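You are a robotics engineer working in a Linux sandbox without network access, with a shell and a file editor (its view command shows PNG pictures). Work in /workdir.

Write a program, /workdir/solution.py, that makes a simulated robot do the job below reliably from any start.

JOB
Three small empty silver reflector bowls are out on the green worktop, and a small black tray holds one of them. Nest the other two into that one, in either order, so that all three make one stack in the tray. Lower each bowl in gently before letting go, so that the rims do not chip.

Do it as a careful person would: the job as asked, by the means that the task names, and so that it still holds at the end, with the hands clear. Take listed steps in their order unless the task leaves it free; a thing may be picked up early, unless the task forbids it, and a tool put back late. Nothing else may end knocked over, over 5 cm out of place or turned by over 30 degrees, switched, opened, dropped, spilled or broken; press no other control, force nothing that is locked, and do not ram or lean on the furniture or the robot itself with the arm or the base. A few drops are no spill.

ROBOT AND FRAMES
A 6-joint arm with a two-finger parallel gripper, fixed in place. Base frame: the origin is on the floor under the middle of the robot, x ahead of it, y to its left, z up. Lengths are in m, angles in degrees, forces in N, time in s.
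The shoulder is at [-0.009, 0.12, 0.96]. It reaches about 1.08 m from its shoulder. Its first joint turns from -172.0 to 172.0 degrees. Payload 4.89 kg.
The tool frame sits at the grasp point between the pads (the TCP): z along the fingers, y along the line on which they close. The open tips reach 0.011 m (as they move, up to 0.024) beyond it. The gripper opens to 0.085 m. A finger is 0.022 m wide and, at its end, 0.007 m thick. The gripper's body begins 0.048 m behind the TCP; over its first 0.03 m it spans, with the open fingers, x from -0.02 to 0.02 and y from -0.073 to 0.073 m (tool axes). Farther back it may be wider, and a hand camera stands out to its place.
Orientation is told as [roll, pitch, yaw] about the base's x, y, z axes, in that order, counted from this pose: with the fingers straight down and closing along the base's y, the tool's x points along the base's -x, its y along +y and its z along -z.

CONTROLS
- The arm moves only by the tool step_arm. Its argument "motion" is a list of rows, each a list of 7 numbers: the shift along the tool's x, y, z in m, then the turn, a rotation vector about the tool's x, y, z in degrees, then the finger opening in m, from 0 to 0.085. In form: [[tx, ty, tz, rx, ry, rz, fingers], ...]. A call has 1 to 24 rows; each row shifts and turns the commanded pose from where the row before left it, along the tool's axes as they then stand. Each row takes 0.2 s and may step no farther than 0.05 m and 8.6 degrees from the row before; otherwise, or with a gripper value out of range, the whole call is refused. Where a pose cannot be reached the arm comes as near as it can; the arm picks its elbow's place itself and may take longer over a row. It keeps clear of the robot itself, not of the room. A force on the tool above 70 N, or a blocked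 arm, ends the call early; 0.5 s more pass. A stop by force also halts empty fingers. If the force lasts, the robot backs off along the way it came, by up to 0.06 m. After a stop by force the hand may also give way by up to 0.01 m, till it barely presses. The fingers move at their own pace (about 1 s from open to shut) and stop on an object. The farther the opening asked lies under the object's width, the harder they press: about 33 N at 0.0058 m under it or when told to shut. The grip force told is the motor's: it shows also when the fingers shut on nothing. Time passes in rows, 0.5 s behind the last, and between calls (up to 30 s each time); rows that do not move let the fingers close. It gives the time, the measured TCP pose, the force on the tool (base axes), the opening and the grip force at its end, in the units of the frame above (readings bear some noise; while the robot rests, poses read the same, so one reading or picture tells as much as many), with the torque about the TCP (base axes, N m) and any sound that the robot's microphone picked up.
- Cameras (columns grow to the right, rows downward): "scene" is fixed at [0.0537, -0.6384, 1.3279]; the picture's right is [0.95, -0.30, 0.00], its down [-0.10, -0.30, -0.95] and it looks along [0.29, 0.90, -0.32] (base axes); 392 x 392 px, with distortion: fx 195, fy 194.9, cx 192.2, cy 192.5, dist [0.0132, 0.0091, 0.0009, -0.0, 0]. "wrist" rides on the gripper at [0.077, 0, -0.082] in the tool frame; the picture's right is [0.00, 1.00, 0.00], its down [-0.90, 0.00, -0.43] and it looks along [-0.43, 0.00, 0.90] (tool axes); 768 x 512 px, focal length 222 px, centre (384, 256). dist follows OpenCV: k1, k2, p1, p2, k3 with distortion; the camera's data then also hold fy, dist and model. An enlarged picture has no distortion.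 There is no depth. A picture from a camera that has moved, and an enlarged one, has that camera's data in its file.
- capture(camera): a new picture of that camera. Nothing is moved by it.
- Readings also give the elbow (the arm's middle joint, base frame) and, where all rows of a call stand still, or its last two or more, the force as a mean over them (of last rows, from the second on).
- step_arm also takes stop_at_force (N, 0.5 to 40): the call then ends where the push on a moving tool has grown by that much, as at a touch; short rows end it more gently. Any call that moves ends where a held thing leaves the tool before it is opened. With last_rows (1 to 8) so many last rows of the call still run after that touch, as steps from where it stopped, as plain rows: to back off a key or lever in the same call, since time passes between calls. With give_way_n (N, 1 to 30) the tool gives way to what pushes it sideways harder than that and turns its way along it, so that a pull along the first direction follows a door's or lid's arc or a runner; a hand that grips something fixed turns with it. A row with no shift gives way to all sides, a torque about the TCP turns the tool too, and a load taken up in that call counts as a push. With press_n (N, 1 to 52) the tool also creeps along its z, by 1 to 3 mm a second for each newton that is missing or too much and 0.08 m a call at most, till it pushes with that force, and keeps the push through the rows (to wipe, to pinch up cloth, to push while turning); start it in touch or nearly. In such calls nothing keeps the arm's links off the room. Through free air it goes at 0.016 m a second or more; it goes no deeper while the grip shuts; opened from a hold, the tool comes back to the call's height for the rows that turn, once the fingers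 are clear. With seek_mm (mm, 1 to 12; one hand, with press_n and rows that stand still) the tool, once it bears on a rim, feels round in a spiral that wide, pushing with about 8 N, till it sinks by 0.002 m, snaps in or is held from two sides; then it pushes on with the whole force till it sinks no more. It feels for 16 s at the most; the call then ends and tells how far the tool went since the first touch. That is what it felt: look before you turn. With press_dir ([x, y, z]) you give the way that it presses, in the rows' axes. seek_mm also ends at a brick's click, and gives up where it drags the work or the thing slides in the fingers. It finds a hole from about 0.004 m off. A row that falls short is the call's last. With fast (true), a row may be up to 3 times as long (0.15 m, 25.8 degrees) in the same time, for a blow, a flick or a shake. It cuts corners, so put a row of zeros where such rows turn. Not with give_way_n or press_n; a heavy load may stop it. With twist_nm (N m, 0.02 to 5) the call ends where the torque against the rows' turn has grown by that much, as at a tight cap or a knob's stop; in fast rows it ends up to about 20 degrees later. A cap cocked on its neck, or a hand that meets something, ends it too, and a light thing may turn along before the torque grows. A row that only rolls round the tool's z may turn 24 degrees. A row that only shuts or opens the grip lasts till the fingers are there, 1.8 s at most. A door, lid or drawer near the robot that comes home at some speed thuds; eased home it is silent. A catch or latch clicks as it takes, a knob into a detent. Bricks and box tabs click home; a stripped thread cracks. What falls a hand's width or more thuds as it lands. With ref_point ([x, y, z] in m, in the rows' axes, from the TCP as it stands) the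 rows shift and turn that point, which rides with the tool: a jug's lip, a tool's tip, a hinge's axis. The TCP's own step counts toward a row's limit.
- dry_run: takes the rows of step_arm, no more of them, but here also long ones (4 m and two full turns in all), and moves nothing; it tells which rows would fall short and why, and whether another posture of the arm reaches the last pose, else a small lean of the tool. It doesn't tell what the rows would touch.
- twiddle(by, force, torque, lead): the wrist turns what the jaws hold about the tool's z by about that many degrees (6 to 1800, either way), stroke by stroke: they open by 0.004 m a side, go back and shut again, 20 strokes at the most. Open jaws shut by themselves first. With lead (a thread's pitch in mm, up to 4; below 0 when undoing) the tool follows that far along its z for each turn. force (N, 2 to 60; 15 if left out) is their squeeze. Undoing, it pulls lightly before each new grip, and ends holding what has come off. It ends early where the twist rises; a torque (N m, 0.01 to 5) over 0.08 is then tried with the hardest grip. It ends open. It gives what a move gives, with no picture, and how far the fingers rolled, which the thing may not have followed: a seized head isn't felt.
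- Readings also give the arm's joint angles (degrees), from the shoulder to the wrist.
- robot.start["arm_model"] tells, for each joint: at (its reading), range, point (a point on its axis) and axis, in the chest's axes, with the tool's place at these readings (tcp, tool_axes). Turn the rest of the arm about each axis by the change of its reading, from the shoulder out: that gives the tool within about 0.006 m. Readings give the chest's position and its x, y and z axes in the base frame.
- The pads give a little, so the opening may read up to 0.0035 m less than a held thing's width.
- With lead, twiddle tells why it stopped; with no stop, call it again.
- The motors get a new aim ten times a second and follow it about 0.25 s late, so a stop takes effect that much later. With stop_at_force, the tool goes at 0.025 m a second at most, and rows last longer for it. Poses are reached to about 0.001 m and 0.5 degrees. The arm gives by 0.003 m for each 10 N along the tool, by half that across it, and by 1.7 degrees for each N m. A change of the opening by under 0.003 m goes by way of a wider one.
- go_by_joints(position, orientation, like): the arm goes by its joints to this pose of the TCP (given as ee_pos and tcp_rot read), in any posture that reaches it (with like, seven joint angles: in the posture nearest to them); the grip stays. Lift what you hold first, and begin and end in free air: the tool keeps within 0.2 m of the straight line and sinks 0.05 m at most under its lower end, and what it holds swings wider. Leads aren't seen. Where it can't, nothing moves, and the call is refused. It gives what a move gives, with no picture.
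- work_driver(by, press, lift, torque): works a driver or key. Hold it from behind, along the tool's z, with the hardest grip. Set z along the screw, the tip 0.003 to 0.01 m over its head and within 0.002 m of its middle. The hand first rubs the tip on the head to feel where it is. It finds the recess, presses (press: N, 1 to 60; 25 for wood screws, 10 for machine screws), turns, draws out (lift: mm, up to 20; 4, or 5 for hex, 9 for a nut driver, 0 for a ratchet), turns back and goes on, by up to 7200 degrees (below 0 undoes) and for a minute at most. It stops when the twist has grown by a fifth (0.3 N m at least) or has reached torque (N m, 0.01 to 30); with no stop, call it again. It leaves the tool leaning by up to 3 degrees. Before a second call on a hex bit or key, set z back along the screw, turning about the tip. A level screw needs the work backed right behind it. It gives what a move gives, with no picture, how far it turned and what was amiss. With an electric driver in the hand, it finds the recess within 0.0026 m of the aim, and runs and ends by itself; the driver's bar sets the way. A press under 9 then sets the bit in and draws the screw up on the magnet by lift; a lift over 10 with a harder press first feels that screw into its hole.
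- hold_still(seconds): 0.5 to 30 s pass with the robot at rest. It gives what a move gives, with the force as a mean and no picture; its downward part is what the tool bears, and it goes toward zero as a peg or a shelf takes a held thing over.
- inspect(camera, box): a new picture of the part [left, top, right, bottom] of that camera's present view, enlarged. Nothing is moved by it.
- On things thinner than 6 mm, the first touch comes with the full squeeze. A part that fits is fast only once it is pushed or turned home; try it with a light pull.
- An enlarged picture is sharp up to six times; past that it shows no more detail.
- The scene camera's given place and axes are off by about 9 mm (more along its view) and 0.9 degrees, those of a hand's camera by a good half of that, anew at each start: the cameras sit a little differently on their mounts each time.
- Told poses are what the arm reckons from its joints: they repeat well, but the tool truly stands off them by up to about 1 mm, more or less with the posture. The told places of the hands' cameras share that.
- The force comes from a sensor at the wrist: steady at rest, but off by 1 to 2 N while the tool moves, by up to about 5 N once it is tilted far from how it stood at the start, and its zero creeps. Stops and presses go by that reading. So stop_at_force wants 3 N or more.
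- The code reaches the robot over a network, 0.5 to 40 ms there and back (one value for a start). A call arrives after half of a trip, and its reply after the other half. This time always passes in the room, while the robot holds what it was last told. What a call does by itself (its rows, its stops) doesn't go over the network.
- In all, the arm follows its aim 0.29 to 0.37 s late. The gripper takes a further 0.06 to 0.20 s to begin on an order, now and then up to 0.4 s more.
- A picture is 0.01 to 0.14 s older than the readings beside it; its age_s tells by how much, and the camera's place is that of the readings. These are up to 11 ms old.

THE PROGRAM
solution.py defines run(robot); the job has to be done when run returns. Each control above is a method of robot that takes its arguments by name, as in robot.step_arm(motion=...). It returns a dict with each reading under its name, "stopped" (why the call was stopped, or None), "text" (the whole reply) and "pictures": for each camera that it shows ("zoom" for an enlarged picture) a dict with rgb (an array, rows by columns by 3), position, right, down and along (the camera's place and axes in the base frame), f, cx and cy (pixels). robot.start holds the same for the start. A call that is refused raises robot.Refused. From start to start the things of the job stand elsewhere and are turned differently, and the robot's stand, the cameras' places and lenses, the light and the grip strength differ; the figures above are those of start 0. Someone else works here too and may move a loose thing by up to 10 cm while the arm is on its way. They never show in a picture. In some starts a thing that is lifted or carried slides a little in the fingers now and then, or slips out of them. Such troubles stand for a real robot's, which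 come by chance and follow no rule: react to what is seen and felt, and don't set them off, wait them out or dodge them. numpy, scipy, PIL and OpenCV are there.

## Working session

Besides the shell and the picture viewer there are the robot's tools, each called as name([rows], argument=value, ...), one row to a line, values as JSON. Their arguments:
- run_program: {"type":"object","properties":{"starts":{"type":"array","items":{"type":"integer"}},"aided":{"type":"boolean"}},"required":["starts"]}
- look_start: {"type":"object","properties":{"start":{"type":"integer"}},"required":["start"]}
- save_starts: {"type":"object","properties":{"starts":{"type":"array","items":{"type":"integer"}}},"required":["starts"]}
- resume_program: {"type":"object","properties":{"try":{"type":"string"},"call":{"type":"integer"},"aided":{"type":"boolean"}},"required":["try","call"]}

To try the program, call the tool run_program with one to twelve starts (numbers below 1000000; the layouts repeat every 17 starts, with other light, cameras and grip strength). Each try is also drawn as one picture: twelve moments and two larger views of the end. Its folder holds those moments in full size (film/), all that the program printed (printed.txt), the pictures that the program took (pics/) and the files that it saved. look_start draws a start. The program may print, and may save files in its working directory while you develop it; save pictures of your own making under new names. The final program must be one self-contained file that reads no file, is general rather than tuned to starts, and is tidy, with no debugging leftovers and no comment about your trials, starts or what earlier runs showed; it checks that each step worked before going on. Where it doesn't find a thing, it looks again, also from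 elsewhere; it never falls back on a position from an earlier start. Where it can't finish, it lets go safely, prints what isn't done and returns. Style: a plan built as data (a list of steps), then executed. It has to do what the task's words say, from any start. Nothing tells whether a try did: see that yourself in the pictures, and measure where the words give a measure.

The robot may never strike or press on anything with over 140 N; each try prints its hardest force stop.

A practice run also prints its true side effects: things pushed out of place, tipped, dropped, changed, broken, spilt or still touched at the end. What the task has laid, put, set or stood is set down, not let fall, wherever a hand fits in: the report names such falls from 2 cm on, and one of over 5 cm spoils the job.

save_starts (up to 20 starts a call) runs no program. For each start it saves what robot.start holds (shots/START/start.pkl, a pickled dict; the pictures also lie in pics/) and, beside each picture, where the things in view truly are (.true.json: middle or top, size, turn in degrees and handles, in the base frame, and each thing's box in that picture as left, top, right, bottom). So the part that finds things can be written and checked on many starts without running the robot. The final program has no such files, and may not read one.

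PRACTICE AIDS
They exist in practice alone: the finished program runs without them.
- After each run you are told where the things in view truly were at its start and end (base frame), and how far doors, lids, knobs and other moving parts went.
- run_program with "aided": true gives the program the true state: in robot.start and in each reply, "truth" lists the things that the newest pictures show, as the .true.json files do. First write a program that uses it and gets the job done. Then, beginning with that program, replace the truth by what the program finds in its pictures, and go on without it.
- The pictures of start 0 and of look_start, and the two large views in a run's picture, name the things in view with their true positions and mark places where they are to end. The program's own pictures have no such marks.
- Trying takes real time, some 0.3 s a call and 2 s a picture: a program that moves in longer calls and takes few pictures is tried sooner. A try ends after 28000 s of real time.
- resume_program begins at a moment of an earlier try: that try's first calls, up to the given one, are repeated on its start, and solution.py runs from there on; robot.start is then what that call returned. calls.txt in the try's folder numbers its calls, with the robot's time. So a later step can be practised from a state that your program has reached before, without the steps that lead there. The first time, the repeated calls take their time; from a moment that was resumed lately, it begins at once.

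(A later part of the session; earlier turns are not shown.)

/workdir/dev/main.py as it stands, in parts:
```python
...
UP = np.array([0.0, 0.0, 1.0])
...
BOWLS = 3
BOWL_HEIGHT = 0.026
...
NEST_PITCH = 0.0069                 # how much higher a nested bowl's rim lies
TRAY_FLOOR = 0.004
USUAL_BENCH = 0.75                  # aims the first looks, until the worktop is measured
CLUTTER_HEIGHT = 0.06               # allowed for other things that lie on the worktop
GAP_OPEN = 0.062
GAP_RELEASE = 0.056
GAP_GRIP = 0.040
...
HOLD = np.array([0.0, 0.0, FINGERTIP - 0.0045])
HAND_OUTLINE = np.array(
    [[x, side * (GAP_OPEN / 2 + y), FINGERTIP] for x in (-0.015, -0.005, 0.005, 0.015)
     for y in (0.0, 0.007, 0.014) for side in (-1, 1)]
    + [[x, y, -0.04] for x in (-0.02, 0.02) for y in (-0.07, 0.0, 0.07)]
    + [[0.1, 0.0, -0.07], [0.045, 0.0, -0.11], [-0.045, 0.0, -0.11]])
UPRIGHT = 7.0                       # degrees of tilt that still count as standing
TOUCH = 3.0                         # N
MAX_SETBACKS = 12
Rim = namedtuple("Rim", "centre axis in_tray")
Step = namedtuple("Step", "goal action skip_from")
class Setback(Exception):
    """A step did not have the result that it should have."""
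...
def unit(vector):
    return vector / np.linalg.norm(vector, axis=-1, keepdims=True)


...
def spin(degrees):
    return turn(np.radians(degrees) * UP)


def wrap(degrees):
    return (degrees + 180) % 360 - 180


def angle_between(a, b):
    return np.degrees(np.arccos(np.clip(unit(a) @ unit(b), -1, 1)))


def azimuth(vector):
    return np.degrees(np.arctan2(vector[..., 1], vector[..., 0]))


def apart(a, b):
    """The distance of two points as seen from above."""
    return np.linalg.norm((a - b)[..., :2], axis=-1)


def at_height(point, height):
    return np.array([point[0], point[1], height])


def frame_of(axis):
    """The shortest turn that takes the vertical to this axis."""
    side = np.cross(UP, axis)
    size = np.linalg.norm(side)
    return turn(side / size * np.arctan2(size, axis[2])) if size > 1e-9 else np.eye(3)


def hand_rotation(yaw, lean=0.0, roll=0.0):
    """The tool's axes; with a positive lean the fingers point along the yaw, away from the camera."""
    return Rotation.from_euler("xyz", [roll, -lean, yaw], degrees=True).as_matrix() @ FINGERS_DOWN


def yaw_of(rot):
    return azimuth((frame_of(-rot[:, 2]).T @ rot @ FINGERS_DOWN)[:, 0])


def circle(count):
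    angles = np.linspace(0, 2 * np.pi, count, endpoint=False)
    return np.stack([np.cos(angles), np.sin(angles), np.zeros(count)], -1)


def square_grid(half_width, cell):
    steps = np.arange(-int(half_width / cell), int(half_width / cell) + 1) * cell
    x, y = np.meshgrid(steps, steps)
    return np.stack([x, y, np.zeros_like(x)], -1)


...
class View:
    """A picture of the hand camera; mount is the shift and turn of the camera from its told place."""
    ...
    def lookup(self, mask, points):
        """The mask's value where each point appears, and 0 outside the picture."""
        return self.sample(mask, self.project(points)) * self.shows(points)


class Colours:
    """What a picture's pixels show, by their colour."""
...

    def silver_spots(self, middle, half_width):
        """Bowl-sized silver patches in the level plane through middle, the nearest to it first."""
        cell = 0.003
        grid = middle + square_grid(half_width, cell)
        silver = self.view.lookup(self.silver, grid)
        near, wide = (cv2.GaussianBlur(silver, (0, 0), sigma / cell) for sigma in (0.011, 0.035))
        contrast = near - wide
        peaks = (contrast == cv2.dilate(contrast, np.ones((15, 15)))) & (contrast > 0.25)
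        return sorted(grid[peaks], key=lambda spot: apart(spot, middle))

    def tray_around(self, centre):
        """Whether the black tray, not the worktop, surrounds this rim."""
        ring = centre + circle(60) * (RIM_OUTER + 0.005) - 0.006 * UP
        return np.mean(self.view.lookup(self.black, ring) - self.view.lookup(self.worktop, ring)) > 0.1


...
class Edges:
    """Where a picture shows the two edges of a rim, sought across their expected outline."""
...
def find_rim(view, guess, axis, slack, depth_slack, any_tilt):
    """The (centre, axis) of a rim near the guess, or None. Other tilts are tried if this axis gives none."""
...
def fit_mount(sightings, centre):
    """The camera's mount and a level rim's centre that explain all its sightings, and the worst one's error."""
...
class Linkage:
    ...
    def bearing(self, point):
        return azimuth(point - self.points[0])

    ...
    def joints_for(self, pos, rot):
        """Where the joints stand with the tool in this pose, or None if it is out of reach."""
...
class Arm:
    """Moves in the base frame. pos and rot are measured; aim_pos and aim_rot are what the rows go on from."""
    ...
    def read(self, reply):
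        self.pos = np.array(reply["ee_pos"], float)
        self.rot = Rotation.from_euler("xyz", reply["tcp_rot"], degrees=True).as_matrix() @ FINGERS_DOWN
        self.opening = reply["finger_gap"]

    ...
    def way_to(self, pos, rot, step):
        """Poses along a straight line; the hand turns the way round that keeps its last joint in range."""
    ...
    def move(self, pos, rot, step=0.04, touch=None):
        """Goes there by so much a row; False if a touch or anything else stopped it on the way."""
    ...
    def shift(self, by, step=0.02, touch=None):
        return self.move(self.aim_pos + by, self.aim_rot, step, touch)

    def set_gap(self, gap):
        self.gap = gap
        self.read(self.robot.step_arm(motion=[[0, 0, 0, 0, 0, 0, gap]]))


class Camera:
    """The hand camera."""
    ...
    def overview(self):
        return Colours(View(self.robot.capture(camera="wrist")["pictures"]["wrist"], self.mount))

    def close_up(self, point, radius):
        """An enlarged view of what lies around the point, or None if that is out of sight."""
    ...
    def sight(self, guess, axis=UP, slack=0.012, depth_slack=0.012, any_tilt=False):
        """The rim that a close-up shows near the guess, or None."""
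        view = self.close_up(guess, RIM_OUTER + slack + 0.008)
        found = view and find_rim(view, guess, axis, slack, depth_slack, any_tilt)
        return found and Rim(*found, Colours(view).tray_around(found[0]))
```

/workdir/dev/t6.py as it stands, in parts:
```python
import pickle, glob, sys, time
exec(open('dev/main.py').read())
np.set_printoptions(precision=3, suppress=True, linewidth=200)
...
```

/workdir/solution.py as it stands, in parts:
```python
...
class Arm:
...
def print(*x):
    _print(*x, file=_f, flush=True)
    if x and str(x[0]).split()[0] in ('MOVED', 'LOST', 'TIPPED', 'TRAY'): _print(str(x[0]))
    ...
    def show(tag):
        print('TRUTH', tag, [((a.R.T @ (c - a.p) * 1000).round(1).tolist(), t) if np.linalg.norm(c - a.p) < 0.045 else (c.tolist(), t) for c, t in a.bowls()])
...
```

```bash
cd /workdir && python3 - <<'EOF'
s=open('dev/main.py').read()
old=s[s.index("    def silver_spots(self"):s.index("    def tray_around")]
new='''    def silver_spots(self, middle, half_width):
        """Bowl-sized silver patches on worktop or tray, in the level plane through middle; the nearest first."""
        cell = 0.003
        grid = middle + square_grid(half_width, cell)

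        def share(mask, within):
            return cv2.GaussianBlur(self.view.lookup(mask, grid), (0, 0), within / cell)

        contrast = share(self.silver, 0.011) - share(self.silver, 0.035)
        peaks = (contrast == cv2.dilate(contrast, np.ones((15, 15)))) & (contrast > 0.25)
        grounded = share(self.worktop | self.black, 0.035) > 0.35
        return sorted(grid[peaks & grounded], key=lambda spot: apart(spot, middle))

'''
s=s.replace(old,new).replace("ring)) > 0.1","ring)) > 0.2")
s+='''

# ---------------------------------------------------------------- the job

class Job:
    """What is known of the scene, and the steps that change it."""

    def __init__(self, robot):
        self.arm = Arm(robot)
        self.camera = Camera(robot, self.arm)
        self.bearing = self.arm.linkage.bearing
        self.worktop = USUAL_BENCH      # its height
        self.level = 0                  # bowls that sit in the tray; 0 until the first one is measured
        self.stack = None               # the top rim of these
        self.last_seen = []             # where loose bowls were noticed
        self.bowl = None                # the rim of the bowl that is being fetched
        self.surroundings = None        # the latest overview
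        self.held = None                # that bowl's (centre, axis) in the tool frame, once it is gripped

    # ---- moving

    def can_take(self, pos, rot):
        """Whether the arm reaches this pose with its hand and wrist off the worktop."""
        if (pos + HAND_OUTLINE @ rot.T)[:, 2].min() < self.worktop + 0.002:
            return False
        joints = self.arm.linkage.joints_for(pos, rot)
        return joints is not None and joints[-3:, 2].min() > self.worktop + 0.11

    def first_possible(self, poses):
        pose = next((pose for pose in poses if self.can_take(*pose)), None)
        if pose is None:
            raise Setback("the place is out of reach")
        return pose

    def go(self, pos, rot, step=0.04):
        if not self.arm.move(pos, rot, step):
            raise Setback("the arm was stopped on its way")

    def face(self, point, distance, swivel=0, lean=0, roll=0):
        """Points the fingers at the point from this distance, leaning farther outward if the reach asks for it."""
        rots = [hand_rotation(self.bearing(point) + swivel * (1 - more / 60), lean + more, roll) for more in range(0, 45, 8)]
        self.go(*self.first_possible((point - distance * rot[:, 2], rot) for rot in rots))

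    def crowding(self, points):
        """The share of these points that are low and not seen to lie over bare worktop."""
        low = points[:, 2] < self.worktop + CLUTTER_HEIGHT
        return np.mean(low * (1 - self.surroundings.view.lookup(self.surroundings.worktop, points)))

    # ---- finding

    def rims_near(self, point, half_width, any_tilt):
        """Takes an overview and yields the rims in it, the nearest to the point first."""
        self.surroundings = self.camera.overview()
        for spot in self.surroundings.silver_spots(at_height(point, self.worktop + BOWL_HEIGHT), half_width):
            rim = self.camera.sight(spot, slack=0.018, depth_slack=0.03 if self.level else 0.06, any_tilt=any_tilt)
            if rim:
                yield rim

    def viewpoints(self):
        """Poses for looking over the part of the worktop that the first picture shows within reach."""
        first = Colours(View(self.camera.first, self.camera.mount))
        base = self.arm.linkage.points[0]
        around = at_height(base, self.worktop) + square_grid(1.0, 0.02)
        green = around[(first.view.lookup(first.worktop, around) > 0.5) & (apart(around, base) < 1.0)]
        middle = self.bearing(green.mean(0) if len(green) else self.camera.first["position"])
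        for aside, radius in ((-15, 0.74), (15, 0.74), (0, 0.84), (-28, 0.8), (28, 0.8), (0, 0.62), (-40, 0.7), (40, 0.7)):
            yield at_height(base, self.worktop + 0.27) + spin(middle + aside) @ [radius, 0, 0], hand_rotation(middle + aside, 10)

    def look_closely(self, point, wanted):
        """The wanted rim at or near the point, seen from right above it, or None."""
        for _ in range(3):
            self.face(at_height(point, self.worktop + BOWL_HEIGHT), 0.125)
            rim = next(filter(wanted, self.rims_near(point, 0.16, any_tilt=True)), None)
            if rim is None or apart(rim.centre, point) < 0.03:
                return rim
            point = rim.centre
        return None

    def find(self, wanted, places):
        """Looks for a wanted rim at these places first, then all over the worktop."""
        while places:
            rim = self.look_closely(places.pop(0), wanted)
            if rim:
                return rim
        for any_tilt, pose in product((False, True), self.viewpoints()):
            self.go(*pose)
            rims = list(self.rims_near(self.arm.pos, 0.36, any_tilt))
            self.last_seen += [rim.centre for rim in rims if not (rim.in_tray or wanted(rim))
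                               and all(apart(rim.centre, known) > 0.035 for known in self.last_seen)]
            for far in filter(wanted, rims):
                rim = self.look_closely(far.centre, wanted)
                if rim:
                    return rim
        raise Setback("it is nowhere to be seen")

    def level_of(self, rim):
        """Which bowl of a well nested stack this rim belongs to, counted from the tray; 0 if none."""
        below = (rim.centre[2] - self.worktop - TRAY_FLOOR - BOWL_HEIGHT) / NEST_PITCH
        sits = rim.in_tray and angle_between(rim.axis, UP) < UPRIGHT and abs(below - round(below)) < 0.42
        return int(round(below)) + 1 if sits and -0.5 < below < BOWLS - 0.5 else 0

    def find_tray(self):
        self.stack = self.find(lambda rim: rim.in_tray, [self.stack.centre] if self.stack else [])

    def calibrate(self):
        """Sights the tray's bowl from several sides, which tells how the camera really sits on the hand."""
        sightings = []
        for distance, swivel, lean, roll in ((0.16, 0, 10, 0), (0.08, -60, 15, 0), (0.08, 0, 10, -25),
                                             (0.08, 0, 10, 25), (0.08, 60, 15, 0)):
            self.face(self.stack.centre, distance, swivel, lean, roll)
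            view = self.camera.close_up(self.stack.centre, 0.055)
            found = view and find_rim(view, self.stack.centre, UP, 0.03, 0.035, any_tilt=False)
            if not found:
                raise Setback("the tray's bowl is not where it was")
            sightings.append(Edges(view, *found, 0.0005))
        mount, centre, error = fit_mount(sightings, self.stack.centre)
        if error > 0.0003:
            raise Setback("the sightings do not agree")
        self.camera.mount = mount
        self.worktop = centre[2] - BOWL_HEIGHT - TRAY_FLOOR
        self.stack, self.level = Rim(centre, UP, True), 1

    def count_stack(self):
        """Tells from the top rim's height how many bowls are nested. A bowl that lies askew is fetched anew."""
        top = self.find(lambda rim: rim.in_tray, [self.stack.centre])
        if self.level_of(top):
            self.stack, self.level = top, self.level_of(top)
        else:
            self.last_seen.insert(0, top.centre)
            self.level = min(self.level, BOWLS - 1)

    def find_loose(self):
        self.bowl = self.find(lambda rim: not self.level_of(rim), self.last_seen)

    # ---- fetching

    def grasp_rotation(self):
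        """The way to set the hand on the bowl that is least crowded and least slanted, and in reach."""
        centre, axis, _ = self.bowl
        upright = angle_between(axis, UP) < UPRIGHT
        if upright:
            ways = product(self.bearing(centre) + np.arange(-90, 91, 15), (0, 8, 15, 22, 29, 35))
        else:
            ways = product(azimuth(axis) + np.array([0, 180, 12, -12, 168, 192]), range(-42, 43, 7))
        options = []
        for yaw, lean in ways:
            rot = hand_rotation(yaw, lean)
            if angle_between(rot @ (self.camera.place - HOLD), axis) < 76:
                askew = wrap(yaw - self.bearing(centre)) / 90 if upright else rot[:, 1] @ axis * 5
                outline = centre + (HAND_OUTLINE - HOLD) @ rot.T
                options.append((12 * self.crowding(outline) + abs(askew) + angle_between(-rot[:, 2], axis) / 25, rot))
        for _, rot in sorted(options, key=lambda option: option[0]):
            stack_rot = spin(self.bearing(self.stack.centre) - yaw_of(rot)) @ rot
            needed = [(centre - rot @ HOLD, rot), (centre - rot @ HOLD + 0.05 * UP, rot)]
            needed += [(self.vantage(stack_rot) - stack_rot @ HOLD, stack_rot)] if upright else []
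            if all(self.can_take(*pose) for pose in needed):
                return rot
        raise Setback("no grasp on the bowl is in reach")

    def offset_to_bowl(self, slack):
        """Sights the bowl again; gives its offset from the place between the pads."""
        rim = self.camera.sight(self.bowl.centre, self.bowl.axis, slack, slack)
        if rim is None:
            raise Setback("the bowl is no longer there")
        self.bowl = rim
        return rim.centre - self.arm.pos - self.arm.rot @ HOLD

    def straddle(self):
        """Brings the open fingertips down on either side of the rim."""
        self.last_seen.insert(0, self.bowl.centre)
        rot = self.grasp_rotation()
        above = self.bowl.centre - rot @ HOLD + 0.035 * UP
        if angle_between(rot[:, 1], self.arm.rot[:, 1]) > 45:
            self.go(above + 0.04 * UP, rot)
        self.go(above, rot, step=0.03)
        offset = self.offset_to_bowl(slack=0.01)
        if np.linalg.norm(offset[:2]) > 0.003:
            self.arm.shift(at_height(offset, 0))
            offset = self.offset_to_bowl(slack=0.01)
        for _ in range(3):
            if not self.arm.shift(offset, step=0.005, touch=TOUCH + 1):
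                raise Setback("a finger met something")
            offset = self.offset_to_bowl(slack=0.005)
            if np.linalg.norm(offset[:2]) < 0.002 and abs(offset[2]) < 0.001:
                return
        raise Setback("the fingers do not come to stand at the rim")

    def grip(self):
        self.arm.set_gap(GAP_GRIP)
        self.held = HOLD, self.arm.rot.T @ self.bowl.axis
        self.check_hold()

    def held_pose(self):
        return self.arm.pos + self.arm.rot @ self.held[0], self.arm.rot @ self.held[1]

    def check_hold(self):
        """Makes sure that the bowl is still in the hand, and measures how it lies there."""
        rim = self.arm.holding and self.camera.sight(*self.held_pose(), any_tilt=True)
        if not rim:
            raise Setback("the bowl is not in the hand")
        self.held = self.arm.rot.T @ (rim.centre - self.arm.pos), self.arm.rot.T @ rim.axis

    def check_fit_to_nest(self):
        self.check_hold()
        slid = self.held[0] - HOLD
        if abs(slid[0]) > 0.007 or slid[2] < -0.004 or angle_between(self.held[1], -UP) > 38:
            raise Setback("the bowl lies badly in the fingers")

    def lift(self):
        """Lifts the bowl no higher than it takes to pass over what is on its way."""
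        start, view = self.held_pose()[0], self.surroundings.view
        way = np.linspace(start, self.stack.centre, 60)[:, None] + 0.015 * circle(8)
        way[..., 2] = self.worktop
        foot = self.stack.centre[2] + 0.008
        if view.lookup(self.surroundings.clutter, way).sum() > 3:
            foot = self.worktop + CLUTTER_HEIGHT + 0.005
        self.arm.shift(max(foot + BOWL_HEIGHT - start[2], 0.025) * UP, step=0.012)
        self.check_fit_to_nest()

    # ---- nesting

    def levelled(self, yaw):
        """The hand's rotation at this yaw in which the held bowl stands upright."""
        rot = frame_of(self.held_pose()[1]).T @ self.arm.rot
        return spin(yaw - yaw_of(rot)) @ rot

    def bring(self, centre, rot, step, touch=None):
        """Moves the held rim's centre to this point, allowing for the arm's small standing error."""
        return self.arm.move(centre - rot @ self.held[0] + self.arm.aim_pos - self.arm.pos, rot, step, touch)

    def vantage(self, rot):
        """A place for the held rim just past the stack, where it does not hide the stack from the camera."""
        return self.stack.centre + (BOWL_HEIGHT + 0.008) * UP - 0.028 * unit(at_height(rot[:, 0], 0))

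    def carry(self):
        """Takes the bowl over the tray and sights the stack from there."""
        for _ in range(3):
            rots = [self.levelled(self.bearing(self.stack.centre) + swivel) for swivel in (0, 25, -25, 50, -50)]
            _, rot = self.first_possible((self.vantage(rot) - rot @ self.held[0], rot) for rot in rots)
            height = max(self.held_pose()[0][2], self.vantage(rot)[2])
            for place in (self.stack.centre, self.vantage(rot)):
                if not self.bring(at_height(place, height), rot, step=0.02):
                    raise Setback("the bowl did not get there")
            self.check_fit_to_nest()
            expected = self.stack.centre
            top = self.camera.sight(expected) or next(filter(self.level_of, self.rims_near(expected, 0.13, False)), None)
            if not top or self.level_of(top) != self.level:
                raise Setback("the stack is not as it was")
            self.stack = top
            if apart(top.centre, expected) < 0.012:
                return
        raise Setback("the tray does not stay in its place")

    def lower(self):
        """Centres the bowl over the stack and lets it down, at last very slowly, until the wrist feels it sit."""
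        yaw = yaw_of(self.arm.aim_rot)
        for height, step, touch in ((BOWL_HEIGHT + 0.008, 0.015, None), (NEST_PITCH + 0.007, 0.004, TOUCH)):
            if not self.bring(self.stack.centre + height * UP, self.levelled(yaw), step, touch):
                raise Setback("the bowl was stopped above the stack")
            self.check_fit_to_nest()
        touched = not self.bring(self.stack.centre + (NEST_PITCH - 0.005) * UP, self.levelled(yaw), 0.0005, TOUCH)
        self.check_hold()
        miss = self.held_pose()[0] - self.stack.centre - NEST_PITCH * UP
        if not touched or np.linalg.norm(miss[:2]) > 0.005 or abs(miss[2]) > 0.004:
            raise Setback("the bowl does not sit in the stack")

    def let_go(self):
        self.arm.set_gap(GAP_RELEASE)
        self.held = None
        self.last_seen.pop(0)
        self.arm.shift(0.05 * UP)
        self.arm.gap = GAP_OPEN

    def check_nested(self):
        before = self.level
        self.count_stack()
        if self.level <= before:
            raise Setback("the stack has not grown")

    # ---- clearing off

    def put_down(self):
        """Stands the held bowl upright on a bare spot of the worktop near where it was picked up."""
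        rest = at_height(self.bowl.centre, self.worktop + BOWL_HEIGHT)
        options = []
        for spot, swivel in product((rest + square_grid(0.091, 0.03)).reshape(-1, 3), range(-160, 161, 20)):
            rot = self.levelled(self.bearing(spot) + swivel)
            room = spot + np.concatenate([circle(12) * radius for radius in (0.01, 0.03, 0.05)]) - BOWL_HEIGHT * UP
            crowding = self.crowding(room) + self.crowding(spot + (HAND_OUTLINE - self.held[0]) @ rot.T)
            effort = 5 * apart(spot, rest) + 5 * apart(spot, self.arm.linkage.points[0]) + abs(swivel) / 180
            options.append((20 * crowding + effort, spot - rot @ self.held[0], rot))
        pos, rot = self.first_possible(option[1:] for option in sorted(options, key=lambda option: option[0]))
        height = max(self.arm.pos[2], pos[2] + CLUTTER_HEIGHT + 0.005)
        self.go(at_height(self.arm.aim_pos, height), self.arm.aim_rot, step=0.012)
        self.go(at_height(pos, height), rot, step=0.02)
        if self.arm.move(pos + 0.008 * UP, rot, 0.005, TOUCH):
            self.arm.shift(-0.02 * UP, 0.0007, TOUCH)

    def empty_hand(self):
        """Sets down what the hand holds, opens it and takes it up out of the way."""
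        if self.arm.holding:
            try:
                self.put_down()
            except Setback:
                if self.arm.holding:
                    self.arm.shift(min(self.worktop + 0.015 - self.held_pose()[0][2], 0) * UP, 0.002, TOUCH)
        if self.held:
            self.last_seen.insert(0, self.held_pose()[0])
            self.arm.set_gap(GAP_OPEN)
            self.held = None
        self.arm.shift(max(self.worktop + 0.11 - self.arm.pos[2], 0) * UP)

    def withdraw(self):
        back = unit(at_height(self.arm.linkage.points[0] - self.arm.pos, 0))
        self.go(at_height(self.arm.pos, self.worktop + 0.22) + 0.1 * back, self.arm.aim_rot)


def build_plan():
    """The steps in their order. A step is passed over once skip_from bowls are known to sit in the tray."""
    plan = [Step("find the bowl in the tray", Job.find_tray, 1),
            Step("calibrate the hand camera on it", Job.calibrate, 1),
            Step("count the bowls in the tray", Job.count_stack, np.inf)]
    for number in range(2, BOWLS + 1):
        plan += [Step(f"find bowl {number}", Job.find_loose, number),
                 Step(f"set the fingers round bowl {number}", Job.straddle, number),
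                 Step(f"grip bowl {number}", Job.grip, number),
                 Step(f"lift bowl {number}", Job.lift, number),
                 Step(f"carry bowl {number} to the tray", Job.carry, number),
                 Step(f"lower bowl {number} into the stack", Job.lower, number),
                 Step(f"let go of bowl {number}", Job.let_go, number),
                 Step(f"check that bowl {number} is nested", Job.check_nested, number)]
    return plan + [Step("take the hand away", Job.withdraw, np.inf)]


def execute(plan, job):
    """Runs the plan from its beginning; False at the first setback."""
    for step in plan:
        if job.level < step.skip_from:
            try:
                step.action(job)
            except Setback as setback:
                print(f"Could not {step.goal}: {setback}.")
                return False
    return True


def run(robot):
    job, plan = Job(robot), build_plan()
    for _ in range(MAX_SETBACKS):
        if execute(plan, job):
            print(f"All {BOWLS} bowls are nested in the tray.")
            return
        job.empty_hand()
    print(f"Not done: {BOWLS - max(job.level, 1)} of the loose bowls are not nested in the tray.")
'''
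open('dev/main.py','w').write(s)
EOF
cat > dev/hooks.py <<'EOF'


# ======================= dev hooks =======================
import time as _time, pickle as _pickle, traceback as _tb
np.set_printoptions(precision=4, suppress=True, linewidth=200)
_dbg = None; _log = []; _now = [0.0]
def dbg(*a):
    global _dbg
    if _dbg is None: _dbg = open('dbg.txt', 'w')
    print('[%6.1f]' % _now[0], *a, file=_dbg, flush=True)
class _Proxy:
    def __init__(s, r): s.r = r; s.start = r.start; s.Refused = r.Refused; s.n = 0
    def __getattr__(s, name):
        def call(**kw):
            out = getattr(s.r, name)(**kw); s.n += 1
            if 'time' in out: _now[0] = out['time']
            if name == 'step_arm':
                extra = {k: v for k, v in out.items() if k not in ('stopped','text','time','ee_pos','tcp_rot','contact_force','wrist_torque','finger_gap','grip_force','joint angles','elbow','chest position','chest axes','pictures','truth')}
                dbg('   #%d step %d' % (s.n, len(kw['motion'])), kw.get('stop_at_force', ''), out['ee_pos'], out['tcp_rot'], 'F', out['contact_force'], 'gap', out['finger_gap'], out['grip_force'], out['stopped'] or '', extra or '')
            elif name in ('capture', 'inspect'):
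                dbg('   #%d %s' % (s.n, name), kw.get('box', ''))
                if KEEP: _log.append(dict(n=s.n, pic=list(out['pictures'].values())[0]))
            if 'truth' in out and name != 'step_arm': dbg('      truth', [(t['name'][:3], t['centre'], t['tilt']) for t in out['truth']])
            return out
        return call
KEEP = True
def _trace(owner, name, show):
    f = getattr(owner, name) if not isinstance(owner, dict) else owner[name]
    def g(*a, **k):
        t = _time.process_time(); out = f(*a, **k); show(a, k, out, _time.process_time() - t); return out
    if isinstance(owner, dict): owner[name] = g
    else: setattr(owner, name, g)
_trace(Camera, 'sight', lambda a, k, o, t: dbg('  sight', a[1], '->', o and (o.centre, 'tilt %.1f' % angle_between(o.axis, UP), bool(o.in_tray)), 'cpu %.1f' % t))
_trace(globals(), 'fit_mount', lambda a, k, o, t: dbg('  mount', o[0] * 1000, o[1], 'err %.3f' % (o[2] * 1000)))
_trace(globals(), 'match_rings', lambda a, k, o, t: o and dbg('      match n=%d slack %.3f %.2f' % (len(o), a[3], o[0][0])))
_trace(globals(), 'fit_rim', lambda a, k, o, t: dbg('      fit %.2f' % o[0]))
_trace(Job, 'check_hold', lambda a, k, o, t: dbg('  HELD', ((a[0].held[0] - HOLD) * 1000).round(1), 'tilt %.1f inhand %.1f' % (angle_between(a[0].held_pose()[1], UP), angle_between(a[0].held[1], -UP))))
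_trace(Job, 'grasp_rotation', lambda a, k, o, t: dbg('  GRASP swivel %.0f lean %.0f cpu %.1f' % (a[0].arm.linkage.swivel(a[0].bowl.centre, o), angle_between(-o[:, 2], UP), t)))
_trace(Job, 'count_stack', lambda a, k, o, t: dbg('  LEVEL', a[0].level, 'rise %.1f tilt %.1f' % ((a[0].stack.centre[2] - a[0].worktop - 0.03) * 1000, angle_between(a[0].stack.axis, UP))))
_plan0, _run0 = build_plan, run
def build_plan():
    def wrapstep(step):
        def act(job):
            dbg('STEP', step.goal); _log.append(dict(mount=job.camera.mount, step=step.goal))
            try:
                INJECT(job, step)
                step.action(job)
            except Setback as e:
                dbg('SETBACK', e); raise
        return step._replace(action=act)
    return [wrapstep(s) for s in _plan0()]
def INJECT(job, step): pass
def run(robot):
    try: _run0(_Proxy(robot))
    except Exception:
        dbg(_tb.format_exc()); print('CRASH', _tb.format_exc()[-400:])
    finally:
        for e in _log:
            if 'pic' in e: e['pic'] = dict(e['pic'], rgb=cv2.imencode('.png', e['pic']['rgb'])[1])
        _pickle.dump(_log, open('log.pkl', 'wb'))
EOF
cat > dev/build.sh <<'EOF'
#!/bin/bash
# usage: build.sh [extra files]  -> solution.py = main + hooks + extras
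cd /workdir; cat dev/main.py dev/hooks.py "$@" > solution.py; python3 -c "import ast;ast.parse(open('solution.py').read())" && wc -l dev/main.py
EOF
chmod +x dev/build.sh; dev/build.sh; df -h /workdir | tail -1; du -sh runs
cat > dev/t7.py <<'EOF'
import pickle
exec(open('dev/main.py').read())
class R: pass
for s in range(17):
    r=R(); r.start=pickle.load(open(f'shots/{s}/start.pkl','rb'))
    j=Job(r); V=list(j.viewpoints())
    print(s, r.start['ee_pos'], 'middle %.0f'%j.bearing(V[2][0]), [j.can_take(*v) for v in V], len(j.arm.way_to(*V[0],0.04)), np.abs(j.arm.way_to(*V[0],0.04)[-1][1]-V[0][1]).max()<1e-9)
EOF
python3 dev/t7.py
```

```text
782 dev/main.py
/dev/vda        252G  2.6G   79G   4% /
1.2G	runs
0 [0.3327, 0.3101, 1.01] middle 44 [np.True_, np.True_, np.True_, np.True_, np.True_, np.True_, np.True_, np.True_] 10 True
1 [0.2184, 0.5636, 1.0911] middle 50 [np.True_, np.True_, np.True_, np.True_, np.True_, np.True_, np.True_, np.True_] 12 True
2 [0.0933, 0.5982, 1.0149] middle 58 [np.True_, np.True_, np.True_, np.True_, np.True_, np.True_, np.True_, np.True_] 13 True
3 [0.2481, 0.402, 1.1038] middle 45 [np.True_, np.True_, np.True_, np.True_, np.True_, np.True_, np.True_, np.True_] 12 True
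4 [0.5606, -0.0012, 1.1001] middle 37 [np.True_, np.True_, np.True_, np.True_, np.True_, np.True_, np.True_, np.True_] 9 True
5 [0.5742, 0.131, 1.0575] middle 36 [np.True_, np.True_, np.True_, np.True_, np.True_, np.True_, np.True_, np.True_] 6 True
6 [-0.0115, 0.5997, 1.0537] middle 44 [np.True_, np.True_, np.True_, np.True_, np.True_, np.True_, np.True_, np.True_] 19 True
7 [0.5575, -0.0326, 1.0475] middle 32 [np.True_, np.True_, np.True_, np.True_, np.True_, np.True_, np.True_, np.True_] 9 True
8 [0.2386, 0.4931, 1.0082] middle 45 [np.True_, np.True_, np.True_, np.True_, np.True_, np.True_, np.True_, np.True_] 12 True
9 [0.5344, 0.1898, 1.0222] middle 38 [np.True_, np.True_, np.True_, np.True_, np.True_, np.True_, np.True_, np.True_] 6 True
10 [0.3067, 0.5399, 1.0669] middle 52 [np.True_, np.True_, np.True_, np.True_, np.True_, np.True_, np.True_, np.True_] 10 True
11 [0.1831, 0.5198, 1.054] middle 49 [np.True_, np.True_, np.True_, np.True_, np.True_, np.True_, np.True_, np.True_] 13 True
12 [0.2259, 0.5092, 1.041] middle 50 [np.True_, np.True_, np.True_, np.True_, np.True_, np.True_, np.True_, np.True_] 12 True
13 [0.4543, -0.0311, 1.0185] middle 34 [np.True_, np.True_, np.True_, np.True_, np.True_, np.True_, np.True_, np.True_] 11 True
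14 [0.5265, 0.2716, 1.0055] middle 37 [np.True_, np.True_, np.True_, np.True_, np.True_, np.True_, np.True_, np.True_] 6 True
15 [0.0917, 0.6088, 1.081] middle 48 [np.True_, np.True_, np.True_, np.True_, np.True_, np.True_, np.True_, np.True_] 16 True
16 [0.0264, 0.4378, 1.0365] middle 57 [np.True_, np.True_, np.True_, np.True_, np.True_, np.True_, np.True_, np.True_] 15 True
```

run_program(starts=[100,101,102,103])

```text
start 100: the program ran to its end; ended at 82 s after 83 calls; force stops 0; side effects: none; picture: runs/007_start100/film.png
truly, at the start (base frame, m): reflector middle [0.651, 0.58, 0.777], turned -45.0 degrees; reflector middle [0.569, 0.536, 0.773], turned -54.0 degrees
truly, at the end (base frame, m): reflector middle [0.651, 0.58, 0.792], turned -39.0 degrees; reflector middle [0.651, 0.58, 0.777], turned -45.0 degrees; reflector middle [0.651, 0.58, 0.784], turned -66.0 degrees; bit box middle [0.651, 0.58, 0.771], turned -45.0 degrees; yellow-ringed torch plug slider middle [0.831, 0.614, 0.789], slid to 0.0 (shut 0.0, open 0.016); green-ringed torch middle [0.813, 0.721, 0.783], turned -47.0 degrees; unscrewed torch middle [0.735, 0.792, 0.783], turned -44.0 degrees; yellow-ringed torch middle [0.873, 0.661, 0.783], turned 138.0 degrees; yellow-ringed torch switch middle [0.888, 0.677, 0.804], slid to -0.0 (shut 0.0, open 0.005); unscrewed torch middle [0.675, 0.852, 0.783], turned -49.0 degrees; lens ring middle [0.872, 0.776, 0.791], turned -47.0 degrees; unscrewed torch middle [0.615, 0.912, 0.783], turned -41.0 degrees; wiping cloth middle [0.97, 0.525, 0.761], its own corners [[0.874, 0.522, 0.761], [0.969, 0.439, 0.763], [1.059, 0.525, 0.764], [0.966, 0.609, 0.762]], 100% lying open
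truly, parts that move: yellow-ringed torch switch slides from 0 (shut) to 5 (open) mm: -0 at the start, -0 to -0 on the way, -0 at the end; green-ringed torch plug slider slides from 0 (shut) to 16 (open) mm: 0 at the start, 0 to 0 on the way, 0 at the end; yellow-ringed torch plug slider slides from 0 (shut) to 16 (open) mm: 0 at the start, 0 to 0 on the way, 0 at the end; torch plug slider slides from 0 (shut) to 16 (open) mm: 0 at the start, 0 to 0 on the way, 0 at the end; tester power switch turns from -12 (shut) to 12 (open) degrees: -12 at the start, -12 to -12 on the way, -12 at the end
All 3 bowls are nested in the tray.

start 101: the program ran to its end; ended at 75 s after 78 calls; force stops 0; side effects: none; picture: runs/007_start101/film.png
truly, at the start (base frame, m): reflector middle [0.567, 0.642, 0.773], turned -81.0 degrees; reflector middle [0.651, 0.58, 0.777], turned -45.0 degrees; reflector middle [0.61, 0.454, 0.773], turned -158.0 degrees
truly, at the end (base frame, m): reflector middle [0.651, 0.581, 0.791], turned -72.0 degrees; reflector middle [0.651, 0.581, 0.777], turned -45.0 degrees; reflector middle [0.651, 0.581, 0.784], turned -154.0 degrees; bit box middle [0.651, 0.58, 0.771], turned -45.0 degrees; yellow-ringed torch plug slider middle [0.831, 0.614, 0.789], slid to 0.0 (shut 0.0, open 0.016); green-ringed torch middle [0.813, 0.721, 0.783], turned -47.0 degrees; unscrewed torch middle [0.735, 0.792, 0.783], turned -44.0 degrees; yellow-ringed torch middle [0.873, 0.661, 0.783], turned 138.0 degrees; yellow-ringed torch switch middle [0.888, 0.677, 0.804], slid to -0.0 (shut 0.0, open 0.005); unscrewed torch middle [0.675, 0.852, 0.783], turned -49.0 degrees; lens ring middle [0.872, 0.776, 0.791], turned -47.0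 degrees; unscrewed torch middle [0.615, 0.912, 0.783], turned -41.0 degrees
truly, parts that move: yellow-ringed torch plug slider slides from 0 (shut) to 16 (open) mm: 0 at the start, 0 to 0 on the way, 0 at the end; yellow-ringed torch switch slides from 0 (shut) to 5 (open) mm: -0 at the start, -0 to -0 on the way, -0 at the end; green-ringed torch plug slider slides from 0 (shut) to 16 (open) mm: 0 at the start, 0 to 0 on the way, 0 at the end; torch plug slider slides from 0 (shut) to 16 (open) mm: 0 at the start, 0 to 0 on the way, 0 at the end
All 3 bowls are nested in the tray.

start 102: the program ran to its end; ended at 85 s after 82 calls; force stops 0; side effects: none; picture: runs/007_start102/film.png
truly, at the start (base frame, m): reflector middle [0.686, 0.544, 0.777], turned -45.0 degrees; reflector middle [0.748, 0.356, 0.773], turned 65.0 degrees
truly, at the end (base frame, m): reflector middle [0.684, 0.545, 0.791], turned -24.0 degrees; reflector middle [0.684, 0.545, 0.777], turned -46.0 degrees; reflector middle [0.684, 0.545, 0.784], turned 80.0 degrees; bit box middle [0.686, 0.544, 0.771], turned -45.0 degrees; yellow-ringed torch plug slider middle [0.866, 0.579, 0.789], slid to 0.0 (shut 0.0, open 0.016); green-ringed torch middle [0.848, 0.686, 0.783], turned -47.0 degrees; unscrewed torch middle [0.771, 0.757, 0.783], turned -44.0 degrees; yellow-ringed torch middle [0.909, 0.626, 0.783], turned 138.0 degrees; yellow-ringed torch switch middle [0.923, 0.642, 0.804], slid to -0.0 (shut 0.0, open 0.005); unscrewed torch middle [0.711, 0.817, 0.783], turned -49.0 degrees; unscrewed torch middle [0.65, 0.877, 0.783], turned -41.0 degrees; lens ring middle [0.907, 0.741, 0.791], turned -47.0 degrees
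truly, parts that move: yellow-ringed torch plug slider slides from 0 (shut) to 16 (open) mm: 0 at the start, 0 to 0 on the way, 0 at the end; yellow-ringed torch switch slides from 0 (shut) to 5 (open) mm: -0 at the start, -0 to -0 on the way, -0 at the end; torch plug slider slides from 0 (shut) to 16 (open) mm: 0 at the start, 0 to 0 on the way, 0 at the end; green-ringed torch plug slider slides from 0 (shut) to 16 (open) mm: 0 at the start, 0 to 0 on the way, 0 at the end; tester power switch turns from -12 (shut) to 12 (open) degrees: -12 at the start, -12 to -12 on the way, -12 at the end
All 3 bowls are nested in the tray.

start 103: the program ran to its end; ended at 80 s after 79 calls; force stops 0; side effects: none; picture: runs/007_start103/film.png
truly, at the start (base frame, m): reflector middle [0.424, 0.715, 0.773], turned 70.0 degrees; reflector middle [0.686, 0.544, 0.777], turned -45.0 degrees; reflector middle [0.766, 0.384, 0.773], turned 3.0 degrees; bit box middle [0.686, 0.544, 0.771], turned -45.0 degrees
truly, at the end (base frame, m): reflector middle [0.686, 0.544, 0.791], turned 49.0 degrees; reflector middle [0.686, 0.544, 0.777], turned -45.0 degrees; reflector middle [0.686, 0.544, 0.784], turned 15.0 degrees; bit box middle [0.686, 0.544, 0.771], turned -45.0 degrees; yellow-ringed torch plug slider middle [0.866, 0.579, 0.789], slid to 0.0 (shut 0.0, open 0.016); green-ringed torch middle [0.848, 0.686, 0.783], turned -47.0 degrees; unscrewed torch middle [0.771, 0.757, 0.783], turned -44.0 degrees; yellow-ringed torch middle [0.909, 0.626, 0.783], turned 138.0 degrees; yellow-ringed torch switch middle [0.923, 0.642, 0.804], slid to -0.0 (shut 0.0, open 0.005); unscrewed torch middle [0.711, 0.817, 0.783], turned -49.0 degrees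; lens ring middle [0.907, 0.741, 0.791], turned -47.0 degrees; unscrewed torch middle [0.65, 0.877, 0.783], turned -41.0 degrees
truly, parts that move: yellow-ringed torch plug slider slides from 0 (shut) to 16 (open) mm: 0 at the start, 0 to 0 on the way, 0 at the end; yellow-ringed torch switch slides from 0 (shut) to 5 (open) mm: -0 at the start, -0 to -0 on the way, -0 at the end; green-ringed torch plug slider slides from 0 (shut) to 16 (open) mm: 0 at the start, 0 to 0 on the way, 0 at the end; torch plug slider slides from 0 (shut) to 16 (open) mm: 0 at the start, 0 to 0 on the way, 0 at the end; tester power switch turns from -12 (shut) to 12 (open) degrees: -12 at the start, -12 to -12 on the way, -12 at the end
All 3 bowls are nested in the tray.
```

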